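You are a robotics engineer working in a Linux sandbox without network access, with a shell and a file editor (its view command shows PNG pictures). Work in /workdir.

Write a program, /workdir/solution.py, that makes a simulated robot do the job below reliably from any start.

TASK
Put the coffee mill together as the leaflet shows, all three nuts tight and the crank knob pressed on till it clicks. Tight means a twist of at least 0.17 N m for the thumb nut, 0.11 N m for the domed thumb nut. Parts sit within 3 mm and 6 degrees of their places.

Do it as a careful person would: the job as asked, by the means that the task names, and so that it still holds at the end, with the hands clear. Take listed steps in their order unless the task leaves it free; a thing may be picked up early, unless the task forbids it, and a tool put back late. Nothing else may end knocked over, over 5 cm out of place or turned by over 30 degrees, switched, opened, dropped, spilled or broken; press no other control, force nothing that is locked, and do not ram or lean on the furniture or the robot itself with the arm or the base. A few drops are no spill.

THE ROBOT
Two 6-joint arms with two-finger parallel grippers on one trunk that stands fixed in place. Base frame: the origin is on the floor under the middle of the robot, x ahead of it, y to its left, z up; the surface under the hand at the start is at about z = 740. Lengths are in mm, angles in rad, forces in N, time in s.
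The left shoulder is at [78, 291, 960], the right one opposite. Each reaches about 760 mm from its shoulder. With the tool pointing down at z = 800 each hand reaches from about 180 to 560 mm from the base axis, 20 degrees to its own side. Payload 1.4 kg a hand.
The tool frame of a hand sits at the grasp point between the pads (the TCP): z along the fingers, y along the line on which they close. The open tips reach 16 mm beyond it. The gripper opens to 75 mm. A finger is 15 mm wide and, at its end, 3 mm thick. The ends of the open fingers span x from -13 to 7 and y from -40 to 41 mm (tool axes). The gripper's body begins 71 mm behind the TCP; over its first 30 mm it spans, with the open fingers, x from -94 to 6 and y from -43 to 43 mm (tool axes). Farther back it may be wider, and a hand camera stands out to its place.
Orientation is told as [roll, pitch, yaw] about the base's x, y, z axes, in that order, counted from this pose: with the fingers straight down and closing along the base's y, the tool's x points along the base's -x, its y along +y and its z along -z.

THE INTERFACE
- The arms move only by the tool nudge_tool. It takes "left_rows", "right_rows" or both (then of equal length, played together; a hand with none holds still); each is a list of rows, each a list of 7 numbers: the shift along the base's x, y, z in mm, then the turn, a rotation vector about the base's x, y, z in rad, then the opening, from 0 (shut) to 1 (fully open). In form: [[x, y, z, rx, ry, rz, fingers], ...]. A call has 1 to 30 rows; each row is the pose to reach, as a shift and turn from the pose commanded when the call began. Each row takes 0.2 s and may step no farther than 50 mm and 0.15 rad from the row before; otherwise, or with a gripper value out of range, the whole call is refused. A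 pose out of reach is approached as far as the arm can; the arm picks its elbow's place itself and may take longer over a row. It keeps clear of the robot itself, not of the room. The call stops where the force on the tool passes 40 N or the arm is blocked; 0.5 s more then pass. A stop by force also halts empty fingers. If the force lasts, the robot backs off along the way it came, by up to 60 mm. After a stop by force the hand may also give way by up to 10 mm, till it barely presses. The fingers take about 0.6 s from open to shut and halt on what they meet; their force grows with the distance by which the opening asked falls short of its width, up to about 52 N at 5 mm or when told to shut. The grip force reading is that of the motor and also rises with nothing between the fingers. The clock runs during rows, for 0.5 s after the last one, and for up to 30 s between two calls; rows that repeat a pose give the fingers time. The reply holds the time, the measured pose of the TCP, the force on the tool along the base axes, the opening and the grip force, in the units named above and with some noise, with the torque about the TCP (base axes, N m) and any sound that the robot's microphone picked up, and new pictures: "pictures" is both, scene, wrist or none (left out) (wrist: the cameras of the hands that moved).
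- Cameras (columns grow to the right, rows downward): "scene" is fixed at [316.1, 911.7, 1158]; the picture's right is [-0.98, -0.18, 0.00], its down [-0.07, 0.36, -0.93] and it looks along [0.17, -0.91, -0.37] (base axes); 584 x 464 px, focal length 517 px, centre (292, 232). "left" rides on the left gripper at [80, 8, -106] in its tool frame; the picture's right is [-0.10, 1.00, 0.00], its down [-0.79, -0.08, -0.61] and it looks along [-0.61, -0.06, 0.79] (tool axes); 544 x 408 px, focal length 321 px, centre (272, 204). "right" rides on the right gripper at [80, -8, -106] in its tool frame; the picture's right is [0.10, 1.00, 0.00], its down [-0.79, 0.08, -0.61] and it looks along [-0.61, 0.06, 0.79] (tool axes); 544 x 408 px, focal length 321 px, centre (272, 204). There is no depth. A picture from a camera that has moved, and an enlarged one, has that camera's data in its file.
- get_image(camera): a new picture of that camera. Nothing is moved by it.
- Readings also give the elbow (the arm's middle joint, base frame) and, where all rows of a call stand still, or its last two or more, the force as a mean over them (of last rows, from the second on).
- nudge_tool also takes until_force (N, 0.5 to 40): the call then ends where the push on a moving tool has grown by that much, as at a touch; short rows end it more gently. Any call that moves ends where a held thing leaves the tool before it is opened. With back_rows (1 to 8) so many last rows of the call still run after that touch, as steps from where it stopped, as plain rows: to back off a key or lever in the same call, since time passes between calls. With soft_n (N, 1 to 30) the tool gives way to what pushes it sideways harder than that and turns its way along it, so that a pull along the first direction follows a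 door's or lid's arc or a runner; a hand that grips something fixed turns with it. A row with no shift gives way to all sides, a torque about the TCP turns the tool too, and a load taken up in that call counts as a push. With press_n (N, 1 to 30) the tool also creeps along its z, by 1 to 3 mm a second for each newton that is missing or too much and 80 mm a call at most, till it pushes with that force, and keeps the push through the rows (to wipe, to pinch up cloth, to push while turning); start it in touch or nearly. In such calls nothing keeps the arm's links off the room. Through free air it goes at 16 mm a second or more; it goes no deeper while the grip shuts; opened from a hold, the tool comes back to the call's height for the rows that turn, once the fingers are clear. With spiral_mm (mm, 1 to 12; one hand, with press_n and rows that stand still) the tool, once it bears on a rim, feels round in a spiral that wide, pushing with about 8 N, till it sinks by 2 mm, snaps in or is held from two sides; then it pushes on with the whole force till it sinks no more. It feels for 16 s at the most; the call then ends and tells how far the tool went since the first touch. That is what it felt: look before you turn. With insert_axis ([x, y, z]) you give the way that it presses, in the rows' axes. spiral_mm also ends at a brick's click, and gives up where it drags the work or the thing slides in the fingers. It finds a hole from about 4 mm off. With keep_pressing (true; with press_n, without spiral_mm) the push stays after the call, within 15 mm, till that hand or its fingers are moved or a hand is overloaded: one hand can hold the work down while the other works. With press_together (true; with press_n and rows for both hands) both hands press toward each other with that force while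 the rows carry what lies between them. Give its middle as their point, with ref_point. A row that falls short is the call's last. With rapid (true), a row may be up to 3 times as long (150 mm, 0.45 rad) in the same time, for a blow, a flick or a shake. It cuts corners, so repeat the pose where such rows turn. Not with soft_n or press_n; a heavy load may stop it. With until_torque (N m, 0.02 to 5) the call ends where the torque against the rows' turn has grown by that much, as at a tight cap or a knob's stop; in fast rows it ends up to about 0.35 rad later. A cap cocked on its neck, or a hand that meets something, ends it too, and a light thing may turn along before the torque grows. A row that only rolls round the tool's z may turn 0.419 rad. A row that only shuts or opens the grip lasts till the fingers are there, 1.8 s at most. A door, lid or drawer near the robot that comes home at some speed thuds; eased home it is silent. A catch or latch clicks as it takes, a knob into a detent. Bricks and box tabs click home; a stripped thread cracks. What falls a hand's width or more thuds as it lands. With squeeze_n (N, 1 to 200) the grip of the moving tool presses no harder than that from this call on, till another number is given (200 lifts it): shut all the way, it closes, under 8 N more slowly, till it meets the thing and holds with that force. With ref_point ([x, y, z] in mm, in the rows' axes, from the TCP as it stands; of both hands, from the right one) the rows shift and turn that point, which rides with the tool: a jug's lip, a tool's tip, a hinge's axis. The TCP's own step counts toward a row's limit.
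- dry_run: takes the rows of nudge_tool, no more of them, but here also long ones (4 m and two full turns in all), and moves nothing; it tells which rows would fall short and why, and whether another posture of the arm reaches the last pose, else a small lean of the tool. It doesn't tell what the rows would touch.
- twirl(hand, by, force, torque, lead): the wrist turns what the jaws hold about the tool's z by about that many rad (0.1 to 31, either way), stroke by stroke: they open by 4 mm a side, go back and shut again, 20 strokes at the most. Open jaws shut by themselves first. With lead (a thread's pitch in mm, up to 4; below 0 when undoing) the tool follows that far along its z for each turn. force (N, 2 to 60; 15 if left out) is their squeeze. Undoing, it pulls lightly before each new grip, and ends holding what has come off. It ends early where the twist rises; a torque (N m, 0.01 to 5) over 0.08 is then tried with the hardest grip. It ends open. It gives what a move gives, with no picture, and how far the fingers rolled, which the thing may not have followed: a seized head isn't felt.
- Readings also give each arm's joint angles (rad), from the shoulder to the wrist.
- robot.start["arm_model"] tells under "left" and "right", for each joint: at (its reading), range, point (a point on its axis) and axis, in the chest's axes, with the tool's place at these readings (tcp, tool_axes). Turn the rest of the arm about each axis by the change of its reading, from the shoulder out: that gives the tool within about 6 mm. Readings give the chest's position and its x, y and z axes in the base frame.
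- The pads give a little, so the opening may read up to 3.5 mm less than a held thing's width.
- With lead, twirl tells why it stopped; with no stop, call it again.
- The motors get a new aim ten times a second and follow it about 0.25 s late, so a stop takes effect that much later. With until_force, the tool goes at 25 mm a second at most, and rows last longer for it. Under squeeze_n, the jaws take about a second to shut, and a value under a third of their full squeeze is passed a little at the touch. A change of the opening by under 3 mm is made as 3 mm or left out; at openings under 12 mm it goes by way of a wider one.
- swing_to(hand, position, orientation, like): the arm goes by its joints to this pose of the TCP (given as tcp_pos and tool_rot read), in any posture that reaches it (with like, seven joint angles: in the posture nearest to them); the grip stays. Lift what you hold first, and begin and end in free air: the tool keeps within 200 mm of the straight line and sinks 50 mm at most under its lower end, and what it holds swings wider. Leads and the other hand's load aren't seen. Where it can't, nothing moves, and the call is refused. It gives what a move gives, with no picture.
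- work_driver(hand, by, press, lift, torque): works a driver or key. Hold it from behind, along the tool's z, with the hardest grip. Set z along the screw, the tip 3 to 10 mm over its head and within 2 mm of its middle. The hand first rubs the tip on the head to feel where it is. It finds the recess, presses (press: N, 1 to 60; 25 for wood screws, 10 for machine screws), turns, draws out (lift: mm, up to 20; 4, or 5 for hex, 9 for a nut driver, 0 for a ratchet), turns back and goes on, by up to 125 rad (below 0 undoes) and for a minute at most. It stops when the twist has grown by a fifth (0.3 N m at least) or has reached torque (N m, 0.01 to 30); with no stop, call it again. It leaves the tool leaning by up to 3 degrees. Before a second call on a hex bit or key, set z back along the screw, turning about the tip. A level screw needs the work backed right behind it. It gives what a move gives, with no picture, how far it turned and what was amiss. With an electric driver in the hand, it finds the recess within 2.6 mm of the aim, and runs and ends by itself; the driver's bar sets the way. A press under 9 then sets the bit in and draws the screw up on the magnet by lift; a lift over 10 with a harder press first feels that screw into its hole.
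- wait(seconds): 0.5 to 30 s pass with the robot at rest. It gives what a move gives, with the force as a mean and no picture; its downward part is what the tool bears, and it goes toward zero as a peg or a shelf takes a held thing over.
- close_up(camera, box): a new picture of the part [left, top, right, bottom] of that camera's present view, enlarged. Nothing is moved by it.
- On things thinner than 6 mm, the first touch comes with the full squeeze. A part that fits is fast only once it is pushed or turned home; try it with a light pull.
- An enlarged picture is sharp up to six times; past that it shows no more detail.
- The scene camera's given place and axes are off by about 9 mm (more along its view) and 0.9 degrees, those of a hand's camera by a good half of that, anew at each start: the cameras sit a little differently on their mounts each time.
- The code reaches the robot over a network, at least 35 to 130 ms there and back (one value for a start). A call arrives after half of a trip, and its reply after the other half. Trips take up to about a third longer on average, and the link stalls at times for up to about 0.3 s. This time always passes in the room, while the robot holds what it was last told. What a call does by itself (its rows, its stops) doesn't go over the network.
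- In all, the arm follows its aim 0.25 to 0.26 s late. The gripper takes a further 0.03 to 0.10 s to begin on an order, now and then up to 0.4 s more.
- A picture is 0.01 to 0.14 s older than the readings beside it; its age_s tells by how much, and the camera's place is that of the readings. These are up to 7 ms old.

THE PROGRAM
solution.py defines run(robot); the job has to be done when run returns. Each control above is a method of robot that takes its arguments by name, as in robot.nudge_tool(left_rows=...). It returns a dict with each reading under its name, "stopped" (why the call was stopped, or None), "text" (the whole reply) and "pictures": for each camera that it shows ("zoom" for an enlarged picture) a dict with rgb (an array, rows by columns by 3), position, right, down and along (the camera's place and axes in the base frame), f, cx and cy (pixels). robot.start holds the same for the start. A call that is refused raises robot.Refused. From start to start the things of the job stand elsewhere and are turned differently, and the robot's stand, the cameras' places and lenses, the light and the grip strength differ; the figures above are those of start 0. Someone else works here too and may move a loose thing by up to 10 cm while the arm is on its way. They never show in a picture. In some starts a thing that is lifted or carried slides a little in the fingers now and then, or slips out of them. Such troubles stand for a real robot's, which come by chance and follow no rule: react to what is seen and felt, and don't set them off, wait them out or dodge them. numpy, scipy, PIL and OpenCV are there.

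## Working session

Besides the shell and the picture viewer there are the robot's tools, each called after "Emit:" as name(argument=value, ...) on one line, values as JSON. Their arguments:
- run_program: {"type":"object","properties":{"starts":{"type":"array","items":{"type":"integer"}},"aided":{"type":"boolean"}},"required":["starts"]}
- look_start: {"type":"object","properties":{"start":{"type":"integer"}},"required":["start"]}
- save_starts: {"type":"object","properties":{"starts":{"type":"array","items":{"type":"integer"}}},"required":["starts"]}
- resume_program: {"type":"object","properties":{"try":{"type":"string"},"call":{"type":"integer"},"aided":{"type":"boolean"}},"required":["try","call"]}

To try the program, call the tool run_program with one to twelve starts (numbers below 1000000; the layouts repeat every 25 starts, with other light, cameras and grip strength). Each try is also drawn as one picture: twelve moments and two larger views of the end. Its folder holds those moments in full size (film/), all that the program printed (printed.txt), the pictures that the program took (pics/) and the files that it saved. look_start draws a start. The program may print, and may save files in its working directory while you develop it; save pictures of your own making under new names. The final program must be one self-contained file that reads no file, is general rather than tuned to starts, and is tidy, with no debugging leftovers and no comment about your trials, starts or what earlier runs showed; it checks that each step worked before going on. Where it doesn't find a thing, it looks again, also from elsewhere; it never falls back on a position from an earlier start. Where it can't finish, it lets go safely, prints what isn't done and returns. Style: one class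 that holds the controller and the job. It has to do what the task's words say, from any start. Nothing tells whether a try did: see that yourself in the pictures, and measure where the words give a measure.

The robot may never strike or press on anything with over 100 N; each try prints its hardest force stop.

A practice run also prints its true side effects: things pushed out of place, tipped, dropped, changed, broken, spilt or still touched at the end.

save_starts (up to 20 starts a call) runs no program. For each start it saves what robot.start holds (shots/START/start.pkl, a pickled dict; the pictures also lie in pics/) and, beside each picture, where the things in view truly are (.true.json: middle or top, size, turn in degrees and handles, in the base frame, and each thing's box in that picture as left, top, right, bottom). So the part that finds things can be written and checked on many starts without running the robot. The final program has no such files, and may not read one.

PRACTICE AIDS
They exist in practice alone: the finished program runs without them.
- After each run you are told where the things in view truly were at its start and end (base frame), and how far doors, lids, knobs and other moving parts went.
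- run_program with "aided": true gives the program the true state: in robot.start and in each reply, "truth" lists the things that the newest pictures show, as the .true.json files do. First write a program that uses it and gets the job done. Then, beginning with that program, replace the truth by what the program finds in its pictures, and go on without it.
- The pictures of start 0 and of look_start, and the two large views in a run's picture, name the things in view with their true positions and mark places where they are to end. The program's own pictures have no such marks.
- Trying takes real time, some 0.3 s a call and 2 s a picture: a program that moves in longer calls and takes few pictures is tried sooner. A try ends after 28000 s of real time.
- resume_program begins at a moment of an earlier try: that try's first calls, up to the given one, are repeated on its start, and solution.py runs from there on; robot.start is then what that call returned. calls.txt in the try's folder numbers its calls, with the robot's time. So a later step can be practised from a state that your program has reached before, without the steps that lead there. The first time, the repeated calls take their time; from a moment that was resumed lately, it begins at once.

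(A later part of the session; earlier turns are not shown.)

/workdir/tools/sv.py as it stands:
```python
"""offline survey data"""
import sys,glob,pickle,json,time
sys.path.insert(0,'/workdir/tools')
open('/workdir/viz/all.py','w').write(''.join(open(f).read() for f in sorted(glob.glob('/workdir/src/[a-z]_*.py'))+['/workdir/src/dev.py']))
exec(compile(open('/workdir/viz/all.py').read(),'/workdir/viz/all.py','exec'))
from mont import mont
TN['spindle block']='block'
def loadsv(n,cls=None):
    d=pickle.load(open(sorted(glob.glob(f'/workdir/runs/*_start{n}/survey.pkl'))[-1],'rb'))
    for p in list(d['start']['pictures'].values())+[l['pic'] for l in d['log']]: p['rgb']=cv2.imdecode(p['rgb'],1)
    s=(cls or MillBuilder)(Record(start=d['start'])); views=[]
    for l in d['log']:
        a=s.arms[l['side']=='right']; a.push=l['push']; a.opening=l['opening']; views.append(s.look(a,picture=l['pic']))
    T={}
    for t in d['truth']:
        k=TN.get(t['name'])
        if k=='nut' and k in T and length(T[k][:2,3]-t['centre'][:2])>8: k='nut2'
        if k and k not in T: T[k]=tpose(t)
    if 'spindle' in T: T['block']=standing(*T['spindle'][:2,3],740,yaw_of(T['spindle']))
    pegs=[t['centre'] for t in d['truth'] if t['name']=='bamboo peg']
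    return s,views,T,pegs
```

Emit:
run_program(starts=[100,102,103,104,106,107,108,110,111,113,114,122], aided=true)

```text
start 100: the program ran to its end; ended at 316 s after 197 calls; force stops 0; side effects: none; picture: runs/043_start100/film.png
truly, at the start (base frame, mm): coffee mill case middle [565.0, 148.0, 794.0], turned -173.0 degrees; mill drawer middle [289.0, 30.0, 763.0], turned 0.0 degrees; grinding ring middle [458.0, 10.0, 752.0], turned 143.0 degrees; spindle middle [569.0, -70.0, 813.0], turned -82.0 degrees; hopper middle [544.0, 337.0, 760.0], turned 159.0 degrees; hopper lid middle [353.0, 297.0, 751.0], turned 176.0 degrees; bush middle [440.0, 155.0, 745.0], turned -73.0 degrees; setting wheel middle [389.0, 178.0, 744.0], turned 92.0 degrees; crank middle [350.0, 409.0, 750.0], turned 85.0 degrees; washer middle [518.0, -77.0, 774.0], turned -82.0 degrees; thumb nut middle [378.0, -7.0, 752.0], turned 32.0 degrees; thumb nut middle [690.0, -98.0, 752.0], turned -8.0 degrees; domed thumb nut middle [369.0, -67.0, 751.0], turned -6.0 degrees; crank knob middle [301.0, -71.0, 757.0], turned 166.0 degrees; bamboo peg middle [365.0, -155.0, 790.0], turned -90.0 degrees; bamboo peg middle [365.0, -199.0, 790.0], turned -90.0 degrees
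truly, at the end (base frame, mm): coffee mill case middle [369.0, 183.0, 794.0], turned -126.0 degrees; mill drawer middle [343.0, 202.0, 773.0], turned -126.0 degrees; spindle middle [569.0, -70.0, 813.0], turned -82.0 degrees; hopper middle [544.0, 337.0, 760.0], turned 159.0 degrees; hopper lid middle [429.0, 410.0, 751.0], turned -170.0 degrees; setting wheel middle [383.0, 338.0, 744.0], turned 106.0 degrees; crank middle [350.0, 409.0, 750.0], turned 85.0 degrees; washer middle [518.0, -77.0, 774.0], turned -82.0 degrees; thumb nut middle [690.0, -98.0, 752.0], turned -8.0 degrees; crank knob middle [301.0, -71.0, 757.0], turned 166.0 degrees; bamboo rail middle [315.0, -405.0, 751.0], turned -90.0 degrees; bamboo rail middle [373.0, -405.0, 751.0], turned -90.0 degrees; bamboo peg middle [365.0, -199.0, 790.0], turned -90.0 degrees; bamboo peg middle [407.0, -199.0, 790.0], turned -90.0 degrees; bamboo peg middle [365.0, -155.0, 790.0], turned -90.0 degrees; bamboo peg middle [449.0, -199.0, 790.0], turned -90.0 degrees

start 102: the program ran to its end; ended at 287 s after 165 calls; force stops 0; side effects: none; picture: runs/043_start102/film.png
truly, at the start (base frame, mm): coffee mill case middle [456.0, 35.0, 794.0], turned -8.0 degrees; mill drawer middle [317.0, 74.0, 763.0], turned 5.0 degrees; grinding ring middle [307.0, -54.0, 752.0], turned -30.0 degrees; spindle middle [541.0, -113.0, 813.0], turned -94.0 degrees; hopper middle [510.0, 316.0, 760.0], turned -123.0 degrees; hopper lid middle [358.0, 220.0, 751.0], turned -2.0 degrees; bush middle [633.0, -200.0, 745.0], turned 1.0 degrees; setting wheel middle [581.0, 22.0, 744.0], turned -69.0 degrees; crank middle [238.0, 225.0, 750.0], turned -81.0 degrees; washer middle [490.0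, -110.0, 774.0], turned -94.0 degrees; thumb nut middle [371.0, -96.0, 752.0], turned 5.0 degrees; thumb nut middle [569.0, -45.0, 752.0], turned 47.0 degrees; domed thumb nut middle [235.0, 59.0, 751.0], turned -152.0 degrees; crank knob middle [427.0, -107.0, 757.0], turned -125.0 degrees; bamboo peg middle [315.0, -255.0, 790.0], turned -90.0 degrees; bamboo peg middle [357.0, -255.0, 790.0], turned -90.0 degrees
truly, at the end (base frame, mm): coffee mill case middle [455.0, 35.0, 794.0], turned -104.0 degrees; mill drawer middle [424.0, 44.0, 773.0], turned -104.0 degrees; grinding ring middle [307.0, -54.0, 752.0], turned -30.0 degrees; spindle middle [541.0, -113.0, 813.0], turned -94.0 degrees; hopper middle [510.0, 316.0, 760.0], turned -123.0 degrees; hopper lid middle [358.0, 220.0, 751.0], turned -2.0 degrees; bush middle [633.0, -200.0, 745.0], turned 1.0 degrees; setting wheel middle [581.0, 22.0, 744.0], turned -69.0 degrees; washer middle [490.0, -110.0, 774.0], turned -94.0 degrees; thumb nut middle [371.0, -96.0, 752.0], turned 5.0 degrees; thumb nut middle [569.0, -45.0, 752.0], turned 47.0 degrees; crank knob middle [427.0, -107.0, 757.0], turned -125.0 degrees; bamboo peg middle [315.0, -299.0, 790.0], turned -90.0 degrees; bamboo rail middle [265.0, -505.0, 751.0], turned -90.0 degrees; spindle block middle [517.0, -112.0, 756.0], turned -94.0 degrees; bamboo peg middle [357.0, -299.0, 790.0], turned -90.0 degrees
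drawer: the left arm fell short

start 103: the program ran to its end; ended at 188 s after 126 calls; force stops 0; side effects: none; picture: runs/043_start103/film.png
truly, at the start (base frame, mm): coffee mill case middle [530.0, 188.0, 794.0], turned 26.0 degrees; mill drawer middle [338.0, 198.0, 763.0], turned -102.0 degrees; grinding ring middle [610.0, 7.0, 752.0], turned 34.0 degrees; spindle middle [516.0, -33.0, 813.0], turned -114.0 degrees; hopper middle [514.0, 369.0, 760.0], turned 2.0 degrees; hopper lid middle [388.0, 354.0, 751.0], turned -91.0 degrees; bush middle [263.0, 396.0, 745.0], turned 161.0 degrees; setting wheel middle [319.0, 101.0, 744.0], turned 164.0 degrees; crank middle [306.0, 323.0, 750.0], turned -95.0 degrees; washer middle [468.0, -11.0, 774.0], turned -114.0 degrees; thumb nut middle [301.0, -136.0, 752.0], turned -146.0 degrees; thumb nut middle [714.0, -86.0, 752.0], turned 36.0 degrees; domed thumb nut middle [397.0, 18.0, 751.0], turned -33.0 degrees; crank knob middle [300.0, 0.0, 757.0], turned 52.0 degrees; bamboo rail middle [315.0, -405.0, 751.0], turned -90.0 degrees; bamboo rail middle [373.0, -405.0, 751.0], turned -90.0 degrees
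truly, at the end (base frame, mm): coffee mill case middle [530.0, 189.0, 794.0], turned -105.0 degrees; mill drawer middle [499.0, 197.0, 773.0], turned -105.0 degrees; grinding ring middle [610.0, 7.0, 752.0], turned 34.0 degrees; spindle middle [516.0, -33.0, 813.0], turned -114.0 degrees; hopper middle [514.0, 369.0, 760.0], turned 2.0 degrees; hopper lid middle [388.0, 354.0, 751.0], turned -91.0 degrees; bush middle [263.0, 396.0, 745.0], turned 161.0 degrees; setting wheel middle [319.0, 101.0, 744.0], turned 164.0 degrees; crank middle [306.0, 323.0, 750.0], turned -95.0 degrees; washer middle [468.0, -11.0, 774.0], turned -114.0 degrees; thumb nut middle [301.0, -136.0, 752.0], turned -146.0 degrees; thumb nut middle [714.0, -86.0, 752.0], turned 36.0 degrees; domed thumb nut middle [397.0, 18.0, 751.0], turned -33.0 degrees; crank knob middle [300.0, 0.0, 757.0], turned 52.0 degrees; bamboo rail middle [315.0, -405.0, 751.0], turned -90.0 degrees; spindle block middle [493.0, -23.0, 756.0], turned -114.0 degrees

start 104: the program ran to its end; ended at 347 s after 184 calls; force stops 0; side effects: none; picture: runs/043_start104/film.png
truly, at the start (base frame, mm): coffee mill case middle [455.0, 105.0, 794.0], turned 155.0 degrees; mill drawer middle [233.0, 53.0, 763.0], turned 173.0 degrees; grinding ring middle [213.0, -110.0, 752.0], turned -44.0 degrees; spindle middle [362.0, -66.0, 813.0], turned -64.0 degrees; hopper middle [463.0, 317.0, 760.0], turned 109.0 degrees; hopper lid middle [317.0, 279.0, 751.0], turned -84.0 degrees; setting wheel middle [285.0, 182.0, 744.0], turned -36.0 degrees; washer middle [315.0, -89.0, 774.0], turned -64.0 degrees; thumb nut middle [520.0, -61.0, 752.0], turned 19.0 degrees; thumb nut middle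 [307.0, 122.0, 752.0], turned 123.0 degrees; domed thumb nut middle [574.0, -193.0, 751.0], turned -174.0 degrees; crank knob middle [438.0, -44.0, 757.0], turned 147.0 degrees; spindle block middle [339.0, -77.0, 756.0], turned -64.0 degrees; bamboo peg middle [265.0, -255.0, 790.0], turned -90.0 degrees; bamboo peg middle [307.0, -255.0, 790.0], turned -90.0 degrees; bamboo peg middle [349.0, -255.0, 790.0], turned -90.0 degrees
truly, at the end (base frame, mm): coffee mill case middle [377.0, 138.0, 794.0], turned -134.0 degrees; mill drawer middle [354.0, 160.0, 773.0], turned -134.0 degrees; grinding ring middle [213.0, -110.0, 752.0], turned -44.0 degrees; spindle middle [362.0, -66.0, 813.0], turned -64.0 degrees; hopper middle [463.0, 317.0, 760.0], turned 109.0 degrees; hopper lid middle [385.0, -165.0, 751.0], turned -144.0 degrees; bush middle [211.0, 193.0, 745.0], turned 29.0 degrees; setting wheel middle [334.0, 280.0, 744.0], turned 23.0 degrees; washer middle [315.0, -89.0, 774.0], turned -64.0 degrees; thumb nut middle [309.0, -7.0, 752.0], turned 122.0 degrees; domed thumb nut middle [574.0, -193.0, 751.0], turned -174.0 degrees; crank knob middle [438.0, -44.0, 757.0], turned 147.0 degrees; bamboo peg middle [265.0, -299.0, 790.0], turned -90.0 degrees; bamboo peg middle [307.0, -299.0, 790.0], turned -90.0 degrees; bamboo rail middle [215.0, -505.0, 751.0], turned -90.0 degrees; bamboo rail middle [273.0, -505.0, 751.0], turned -90.0 degrees
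drawer: the left arm fell short

start 106: the program ran to its end; ended at 191 s after 116 calls; force stops 0; side effects: none; picture: runs/043_start106/film.png
truly, at the start (base frame, mm): coffee mill case middle [424.0, 47.0, 794.0], turned -99.0 degrees; mill drawer middle [282.0, 70.0, 763.0], turned 1.0 degrees; grinding ring middle [364.0, -98.0, 752.0], turned -122.0 degrees; spindle middle [481.0, -218.0, 813.0], turned -74.0 degrees; hopper middle [499.0, 235.0, 760.0], turned 103.0 degrees; hopper lid middle [350.0, 195.0, 751.0], turned -172.0 degrees; bush middle [280.0, -45.0, 745.0], turned -95.0 degrees; setting wheel middle [549.0, -71.0, 744.0], turned 52.0 degrees; crank middle [255.0, 224.0, 750.0], turned -108.0 degrees; washer middle [431.0, -231.0, 774.0], turned -74.0 degrees; thumb nut middle [251.0, -290.0, 752.0], turned -105.0 degrees; thumb nut middle [452.0, -69.0, 752.0], turned 134.0 degrees; domed thumb nut middle [340.0, -201.0, 751.0], turned 163.0 degrees; crank knob middle [279.0, -188.0, 757.0], turned 19.0 degrees; bamboo peg middle [315.0, -305.0, 790.0], turned -90.0 degrees; bamboo peg middle [357.0, -305.0, 790.0], turned -90.0 degrees
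truly, at the end (base frame, mm): coffee mill case middle [424.0, 47.0, 794.0], turned -99.0 degrees; mill drawer middle [393.0, 51.0, 773.0], turned -99.0 degrees; grinding ring middle [364.0, -98.0, 752.0], turned -122.0 degrees; spindle middle [481.0, -218.0, 813.0], turned -74.0 degrees; hopper middle [499.0, 235.0, 760.0], turned 103.0 degrees; hopper lid middle [350.0, 195.0, 751.0], turned -172.0 degrees; bush middle [280.0, -45.0, 745.0], turned -95.0 degrees; setting wheel middle [549.0, -71.0, 744.0], turned 52.0 degrees; crank middle [255.0, 224.0, 750.0], turned -108.0 degrees; washer middle [431.0, -231.0, 774.0], turned -74.0 degrees; thumb nut middle [251.0, -290.0, 752.0], turned -105.0 degrees; thumb nut middle [452.0, -69.0, 752.0], turned 134.0 degrees; domed thumb nut middle [340.0, -201.0, 751.0], turned 163.0 degrees; crank knob middle [279.0, -188.0, 757.0], turned 19.0 degrees; bamboo peg middle [315.0, -349.0, 790.0], turned -90.0 degrees; bamboo peg middle [357.0, -349.0, 790.0], turned -90.0 degrees

start 107: the program ran to its end; ended at 258 s after 138 calls; force stops 0; side effects: none; picture: runs/043_start107/film.png
truly, at the start (base frame, mm): coffee mill case middle [510.0, 56.0, 794.0], turned -102.0 degrees; mill drawer middle [308.0, 51.0, 763.0], turned 3.0 degrees; grinding ring middle [323.0, -171.0, 752.0], turned 58.0 degrees; spindle middle [535.0, -157.0, 813.0], turned -77.0 degrees; hopper middle [495.0, 234.0, 760.0], turned 92.0 degrees; hopper lid middle [351.0, 254.0, 751.0], turned -144.0 degrees; bush middle [393.0, -46.0, 745.0], turned -121.0 degrees; setting wheel middle [380.0, 7.0, 744.0], turned 180.0 degrees; crank middle [260.0, 264.0, 750.0], turned -86.0 degrees; washer middle [484.0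, -169.0, 774.0], turned -77.0 degrees; thumb nut middle [258.0, -157.0, 752.0], turned 174.0 degrees; thumb nut middle [479.0, -88.0, 752.0], turned 8.0 degrees; domed thumb nut middle [387.0, 133.0, 751.0], turned -134.0 degrees; crank knob middle [397.0, -112.0, 757.0], turned -3.0 degrees; bamboo peg middle [315.0, -255.0, 790.0], turned -90.0 degrees; bamboo peg middle [357.0, -255.0, 790.0], turned -90.0 degrees
truly, at the end (base frame, mm): coffee mill case middle [510.0, 56.0, 794.0], turned -102.0 degrees; mill drawer middle [479.0, 63.0, 773.0], turned -102.0 degrees; grinding ring middle [323.0, -171.0, 752.0], turned 58.0 degrees; spindle middle [535.0, -157.0, 813.0], turned -77.0 degrees; hopper middle [547.0, 245.0, 760.0], turned 92.0 degrees; hopper lid middle [351.0, 254.0, 751.0], turned -144.0 degrees; bush middle [393.0, -46.0, 745.0], turned -121.0 degrees; setting wheel middle [380.0, 7.0, 744.0], turned 180.0 degrees; crank middle [260.0, 264.0, 750.0], turned -86.0 degrees; washer middle [484.0, -169.0, 774.0], turned -77.0 degrees; thumb nut middle [258.0, -157.0, 752.0], turned 174.0 degrees; thumb nut middle [479.0, -88.0, 752.0], turned 8.0 degrees; domed thumb nut middle [435.0, 199.0, 751.0], turned -29.0 degrees; crank knob middle [397.0, -112.0, 757.0], turned -3.0 degrees; bamboo peg middle [315.0, -299.0, 790.0], turned -90.0 degrees; bamboo rail middle [265.0, -505.0, 751.0], turned -90.0 degrees
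drawer: something has been moved

start 108: the program ran to its end; ended at 177 s after 108 calls; force stops 0; side effects: none; picture: runs/043_start108/film.png
truly, at the start (base frame, mm): coffee mill case middle [479.0, 80.0, 794.0], turned -94.0 degrees; mill drawer middle [318.0, 94.0, 763.0], turned -144.0 degrees; grinding ring middle [416.0, -49.0, 752.0], turned -160.0 degrees; spindle middle [610.0, -76.0, 813.0], turned -78.0 degrees; hopper middle [563.0, 370.0, 760.0], turned 52.0 degrees; hopper lid middle [400.0, 300.0, 751.0], turned -177.0 degrees; setting wheel middle [306.0, -74.0, 744.0], turned 10.0 degrees; crank middle [296.0, 301.0, 750.0], turned -101.0 degrees; washer middle [559.0, -86.0, 774.0], turned -78.0 degrees; thumb nut middle [559.0, 193.0, 752.0], turned -34.0 degrees; thumb nut middle [633.0, 14.0, 752.0], turned 1.0 degrees; domed thumb nut middle [515.0, -151.0, 751.0], turned 15.0 degrees; crank knob middle [336.0, 206.0, 757.0], turned 160.0 degrees; bamboo peg middle [365.0, -205.0, 790.0], turned -90.0 degrees; bamboo peg middle [407.0, -205.0, 790.0], turned -90.0 degrees; bamboo peg middle [365.0, -249.0, 790.0], turned -90.0 degrees
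truly, at the end (base frame, mm): coffee mill case middle [479.0, 80.0, 794.0], turned -94.0 degrees; mill drawer middle [448.0, 83.0, 773.0], turned -94.0 degrees; grinding ring middle [416.0, -49.0, 752.0], turned -160.0 degrees; spindle middle [610.0, -76.0, 813.0], turned -78.0 degrees; hopper middle [563.0, 370.0, 760.0], turned 52.0 degrees; hopper lid middle [400.0, 300.0, 751.0], turned -177.0 degrees; setting wheel middle [306.0, -74.0, 744.0], turned 10.0 degrees; crank middle [296.0, 301.0, 750.0], turned -101.0 degrees; washer middle [559.0, -86.0, 774.0], turned -78.0 degrees; thumb nut middle [559.0, 193.0, 752.0], turned -34.0 degrees; thumb nut middle [633.0, 14.0, 752.0], turned 1.0 degrees; domed thumb nut middle [515.0, -151.0, 751.0], turned 15.0 degrees; crank knob middle [336.0, 206.0, 757.0], turned 160.0 degrees; bamboo rail middle [315.0, -455.0, 751.0], turned -90.0 degrees; bamboo rail middle [373.0, -455.0, 751.0], turned -90.0 degrees; spindle block middle [585.0, -81.0, 756.0], turned -78.0 degrees

start 110: the program ran to its end; ended at 206 s after 127 calls; force stops 0; side effects: none; picture: runs/043_start110/film.png
truly, at the start (base frame, mm): coffee mill case middle [491.0, 124.0, 794.0], turned -91.0 degrees; mill drawer middle [362.0, 89.0, 763.0], turned 177.0 degrees; grinding ring middle [614.0, 131.0, 752.0], turned 173.0 degrees; spindle middle [487.0, -54.0, 813.0], turned -88.0 degrees; hopper middle [584.0, 277.0, 760.0], turned -88.0 degrees; hopper lid middle [378.0, 323.0, 751.0], turned 6.0 degrees; bush middle [449.0, -116.0, 745.0], turned 105.0 degrees; setting wheel middle [555.0, -86.0, 744.0], turned -132.0 degrees; crank middle [274.0, 318.0, 750.0], turned 75.0 degrees; washer middle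 [435.0, -56.0, 774.0], turned -88.0 degrees; thumb nut middle [358.0, -128.0, 752.0], turned 101.0 degrees; thumb nut middle [559.0, -22.0, 752.0], turned 136.0 degrees; domed thumb nut middle [364.0, -74.0, 751.0], turned 25.0 degrees; crank knob middle [293.0, -160.0, 757.0], turned 27.0 degrees; bamboo peg middle [365.0, -205.0, 790.0], turned -90.0 degrees; bamboo peg middle [365.0, -249.0, 790.0], turned -90.0 degrees
truly, at the end (base frame, mm): coffee mill case middle [493.0, 108.0, 794.0], turned -88.0 degrees; mill drawer middle [461.0, 107.0, 773.0], turned -88.0 degrees; grinding ring middle [614.0, 131.0, 752.0], turned 173.0 degrees; spindle middle [487.0, -54.0, 813.0], turned -88.0 degrees; hopper middle [584.0, 277.0, 760.0], turned -88.0 degrees; hopper lid middle [378.0, 323.0, 751.0], turned 6.0 degrees; bush middle [449.0, -116.0, 745.0], turned 105.0 degrees; setting wheel middle [555.0, -86.0, 744.0], turned -132.0 degrees; crank middle [274.0, 318.0, 750.0], turned 75.0 degrees; washer middle [435.0, -56.0, 774.0], turned -88.0 degrees; thumb nut middle [358.0, -128.0, 752.0], turned 101.0 degrees; thumb nut middle [559.0, -22.0, 752.0], turned 136.0 degrees; domed thumb nut middle [364.0, -74.0, 751.0], turned 25.0 degrees; crank knob middle [293.0, -160.0, 757.0], turned 27.0 degrees; spindle block middle [462.0, -55.0, 756.0], turned -88.0 degrees; bamboo rail middle [315.0, -455.0, 751.0], turned -90.0 degrees

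start 111: the program ran to its end; ended at 167 s after 108 calls; force stops 0; side effects: none; picture: runs/043_start111/film.png
truly, at the start (base frame, mm): coffee mill case middle [429.0, 78.0, 794.0], turned -91.0 degrees; mill drawer middle [263.0, 79.0, 763.0], turned -1.0 degrees; grinding ring middle [322.0, -50.0, 752.0], turned -121.0 degrees; spindle middle [491.0, -157.0, 813.0], turned -70.0 degrees; hopper middle [521.0, 248.0, 760.0], turned 73.0 degrees; hopper lid middle [364.0, 225.0, 751.0], turned -142.0 degrees; setting wheel middle [371.0, -189.0, 744.0], turned 132.0 degrees; crank middle [253.0, 250.0, 750.0], turned -72.0 degrees; washer middle [443.0, -175.0, 774.0], turned -70.0 degrees; thumb nut middle [524.0, -42.0, 752.0], turned 131.0 degrees; thumb nut middle [256.0, -38.0, 752.0], turned -168.0 degrees; domed thumb nut middle [552.0, 91.0, 751.0], turned 29.0 degrees; crank knob middle [577.0, -96.0, 757.0], turned 59.0 degrees; bamboo peg middle [315.0, -255.0, 790.0], turned -90.0 degrees; bamboo peg middle [357.0, -255.0, 790.0], turned -90.0 degrees; bamboo peg middle [315.0, -299.0, 790.0], turned -90.0 degrees
truly, at the end (base frame, mm): coffee mill case middle [429.0, 78.0, 794.0], turned -91.0 degrees; mill drawer middle [397.0, 78.0, 773.0], turned -91.0 degrees; grinding ring middle [322.0, -50.0, 752.0], turned -121.0 degrees; spindle middle [491.0, -157.0, 813.0], turned -70.0 degrees; hopper middle [521.0, 248.0, 760.0], turned 73.0 degrees; hopper lid middle [364.0, 225.0, 751.0], turned -142.0 degrees; bush middle [556.0, 23.0, 745.0], turned -17.0 degrees; setting wheel middle [371.0, -189.0, 744.0], turned 132.0 degrees; crank middle [253.0, 250.0, 750.0], turned -72.0 degrees; washer middle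 [443.0, -175.0, 774.0], turned -70.0 degrees; thumb nut middle [524.0, -42.0, 752.0], turned 131.0 degrees; thumb nut middle [256.0, -38.0, 752.0], turned -168.0 degrees; domed thumb nut middle [552.0, 91.0, 751.0], turned 29.0 degrees; crank knob middle [577.0, -96.0, 757.0], turned 59.0 degrees; bamboo peg middle [315.0, -299.0, 790.0], turned -90.0 degrees; bamboo rail middle [265.0, -505.0, 751.0], turned -90.0 degrees

start 113: the program ran to its end; ended at 333 s after 168 calls; force stops 0; side effects: none; picture: runs/043_start113/film.png
truly, at the start (base frame, mm): coffee mill case middle [395.0, 188.0, 794.0], turned -5.0 degrees; mill drawer middle [219.0, 123.0, 763.0], turned 31.0 degrees; grinding ring middle [439.0, 34.0, 752.0], turned 56.0 degrees; spindle middle [505.0, -137.0, 813.0], turned -96.0 degrees; hopper middle [472.0, 382.0, 760.0], turned -4.0 degrees; hopper lid middle [290.0, 334.0, 751.0], turned -3.0 degrees; bush middle [269.0, -48.0, 745.0], turned 103.0 degrees; setting wheel middle [380.0, -105.0, 744.0], turned -116.0 degrees; crank middle [200.0, 371.0, 750.0], turned -82.0 degrees; washer middle [453.0, -132.0, 774.0], turned -96.0 degrees; thumb nut middle [288.0, -4.0, 752.0], turned -45.0 degrees; thumb nut middle [377.0, 29.0, 752.0], turned -87.0 degrees; domed thumb nut middle [434.0, -34.0, 751.0], turned 60.0 degrees; crank knob middle [207.0, -144.0, 757.0], turned -101.0 degrees; bamboo peg middle [307.0, -205.0, 790.0], turned -90.0 degrees; bamboo peg middle [265.0, -205.0, 790.0], turned -90.0 degrees
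truly, at the end (base frame, mm): coffee mill case middle [395.0, 154.0, 794.0], turned -86.0 degrees; mill drawer middle [363.0, 152.0, 773.0], turned -86.0 degrees; grinding ring middle [439.0, 34.0, 752.0], turned 56.0 degrees; spindle middle [505.0, -137.0, 813.0], turned -96.0 degrees; hopper middle [472.0, 382.0, 760.0], turned -4.0 degrees; hopper lid middle [290.0, 334.0, 751.0], turned -3.0 degrees; bush middle [269.0, -48.0, 745.0], turned 103.0 degrees; setting wheel middle [380.0, -105.0, 744.0], turned -116.0 degrees; crank middle [200.0, 371.0, 750.0], turned -82.0 degrees; washer middle [453.0, -132.0, 774.0], turned -96.0 degrees; thumb nut middle [288.0, -4.0, 752.0], turned -45.0 degrees; thumb nut middle [377.0, 29.0, 752.0], turned -87.0 degrees; domed thumb nut middle [434.0, -34.0, 751.0], turned 60.0 degrees; crank knob middle [207.0, -144.0, 757.0], turned -101.0 degrees; bamboo rail middle [215.0, -455.0, 751.0], turned -90.0 degrees; bamboo rail middle [273.0, -455.0, 751.0], turned -90.0 degrees
drawer: the left arm fell short
drawer: the left arm fell short
drawer: the left arm fell short

start 114: the program ran to its end; ended at 169 s after 108 calls; force stops 0; side effects: none; picture: runs/043_start114/film.png
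truly, at the start (base frame, mm): coffee mill case middle [423.0, 63.0, 794.0], turned -89.0 degrees; mill drawer middle [265.0, 35.0, 763.0], turned -173.0 degrees; grinding ring middle [320.0, -153.0, 752.0], turned -42.0 degrees; spindle middle [584.0, -134.0, 813.0], turned -87.0 degrees; hopper middle [515.0, 312.0, 760.0], turned 111.0 degrees; hopper lid middle [355.0, 221.0, 751.0], turned -71.0 degrees; bush middle [264.0, -75.0, 745.0], turned -175.0 degrees; setting wheel middle [544.0, 27.0, 744.0], turned 0.0 degrees; crank middle [242.0, 180.0, 750.0], turned -102.0 degrees; washer middle [532.0, -137.0, 774.0], turned -87.0 degrees; thumb nut middle [407.0, -196.0, 752.0], turned -57.0 degrees; thumb nut middle [587.0, 188.0, 752.0], turned -77.0 degrees; domed thumb nut middle [633.0, -231.0, 751.0], turned -29.0 degrees; crank knob middle [414.0, -102.0, 757.0], turned 27.0 degrees; bamboo peg middle [315.0, -255.0, 790.0], turned -90.0 degrees; bamboo peg middle [357.0, -255.0, 790.0], turned -90.0 degrees
truly, at the end (base frame, mm): coffee mill case middle [423.0, 63.0, 794.0], turned -89.0 degrees; mill drawer middle [391.0, 63.0, 773.0], turned -89.0 degrees; grinding ring middle [320.0, -153.0, 752.0], turned -42.0 degrees; spindle middle [584.0, -134.0, 813.0], turned -87.0 degrees; hopper middle [515.0, 312.0, 760.0], turned 111.0 degrees; hopper lid middle [355.0, 221.0, 751.0], turned -71.0 degrees; bush middle [264.0, -75.0, 745.0], turned -175.0 degrees; crank middle [242.0, 180.0, 750.0], turned -102.0 degrees; washer middle [532.0, -137.0, 774.0], turned -87.0 degrees; thumb nut middle [407.0, -196.0, 752.0], turned -57.0 degrees; thumb nut middle [587.0, 188.0, 752.0], turned -77.0 degrees; domed thumb nut middle [633.0, -231.0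, 751.0], turned -29.0 degrees; crank knob middle [414.0, -102.0, 757.0], turned 27.0 degrees; bamboo rail middle [265.0, -505.0, 751.0], turned -90.0 degrees; bamboo peg middle [315.0, -299.0, 790.0], turned -90.0 degrees; bamboo rail middle [323.0, -505.0, 751.0], turned -90.0 degrees

start 122: the program ran to its end; ended at 251 s after 160 calls; force stops 0; side effects: none; picture: runs/043_start122/film.png
truly, at the start (base frame, mm): coffee mill case middle [466.0, 154.0, 794.0], turned -15.0 degrees; mill drawer middle [200.0, 316.0, 763.0], turned -170.0 degrees; grinding ring middle [308.0, 136.0, 752.0], turned -112.0 degrees; spindle middle [404.0, 2.0, 813.0], turned -99.0 degrees; hopper middle [477.0, 338.0, 760.0], turned -80.0 degrees; hopper lid middle [312.0, 312.0, 751.0], turned -91.0 degrees; bush middle [404.0, -90.0, 745.0], turned 124.0 degrees; setting wheel middle [221.0, 43.0, 744.0], turned -62.0 degrees; crank middle [305.0, 434.0, 750.0], turned -119.0 degrees; washer middle [353.0, 10.0, 774.0], turned -99.0 degrees; thumb nut middle [189.0, -111.0, 752.0], turned -141.0 degrees; thumb nut middle [554.0, -120.0, 752.0], turned -169.0 degrees; domed thumb nut middle [487.0, 10.0, 751.0], turned -14.0 degrees; crank knob middle [235.0, -55.0, 757.0], turned -116.0 degrees; bamboo peg middle [265.0, -155.0, 790.0], turned -90.0 degrees; bamboo peg middle [307.0, -155.0, 790.0], turned -90.0 degrees
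truly, at the end (base frame, mm): coffee mill case middle [463.0, 156.0, 794.0], turned -104.0 degrees; mill drawer middle [432.0, 164.0, 773.0], turned -104.0 degrees; grinding ring middle [286.0, 18.0, 752.0], turned -127.0 degrees; spindle middle [404.0, 2.0, 813.0], turned -99.0 degrees; hopper middle [477.0, 338.0, 760.0], turned -80.0 degrees; hopper lid middle [312.0, 312.0, 751.0], turned -91.0 degrees; bush middle [404.0, -90.0, 745.0], turned 124.0 degrees; setting wheel middle [221.0, 43.0, 744.0], turned -62.0 degrees; crank middle [305.0, 434.0, 750.0], turned -119.0 degrees; washer middle [353.0, 10.0, 774.0], turned -99.0 degrees; thumb nut middle [189.0, -111.0, 752.0], turned -141.0 degrees; thumb nut middle [554.0, -120.0, 752.0], turned -169.0 degrees; domed thumb nut middle [487.0, 10.0, 751.0], turned -14.0 degrees; crank knob middle [235.0, -55.0, 757.0], turned -116.0 degrees; spindle block middle [380.0, 6.0, 756.0], turned -99.0 degrees; bamboo rail middle [215.0, -405.0, 751.0], turned -90.0 degrees
```

```bash
cd /workdir; ps aux | grep -E "dry.py|python" | grep -v grep; ls; ls src tools exp; wc -l src/*; cat /tmp/d1.txt 2>/dev/null | tail -30
```

```text
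exp
old
pics
runs
shots
solution.py
src
start0
tools
viz
exp:
d1.py
e1.py
e2.py
e3.py
e4.py
e5.py
full.py
jc.py
p1.py
p10.py
p11.py
p12.py
p13.py
p14.py
p15.py
p16.py
p17.py
p18.py
p19.py
p2.py
p20.py
p3.py
p4.py
p5.py
p6.py
p7.py
p8.py
p9.py
ph.py
s1.py
s2.py
slide.py

src:
a_geom.py
b_arm.py
c_vis.py
c_wfind.py
c_xgrip.py
d_core.py
dev.py
e_plan.py
f_find.py
g_carry.py
h_fit.py
i_job.py

tools:
__pycache__
b.sh
ck.py
col.py
col2.py
cover.py
devbase.py
dry.py
ed.py
geo.py
kin.py
lg.sh
mk.sh
mont.py
off.py
plot.py
sv.py
t1.py
t10.py
t11.py
t12.py
t13.py
t14.py
t2.py
t3.py
t4.py
t5.py
t6.py
t7.py
t8.py
t9.py
tab.py
top.py
vis.py
vw.py
   257 src/a_geom.py
   133 src/b_arm.py
   234 src/c_vis.py
   161 src/c_wfind.py
   113 src/c_xgrip.py
   198 src/d_core.py
   125 src/dev.py
   112 src/e_plan.py
   237 src/f_find.py
   308 src/g_carry.py
   345 src/h_fit.py
    80 src/i_job.py
  2303 total
101 1496s cpu275 relays 6 casemoves 2 setbacks 0 poor 0 crash 0 The coffee mill is put together.
118 1254s cpu89 relays 1 casemoves 2 setbacks 0 poor 0 crash 0 The coffee mill is put together.
```

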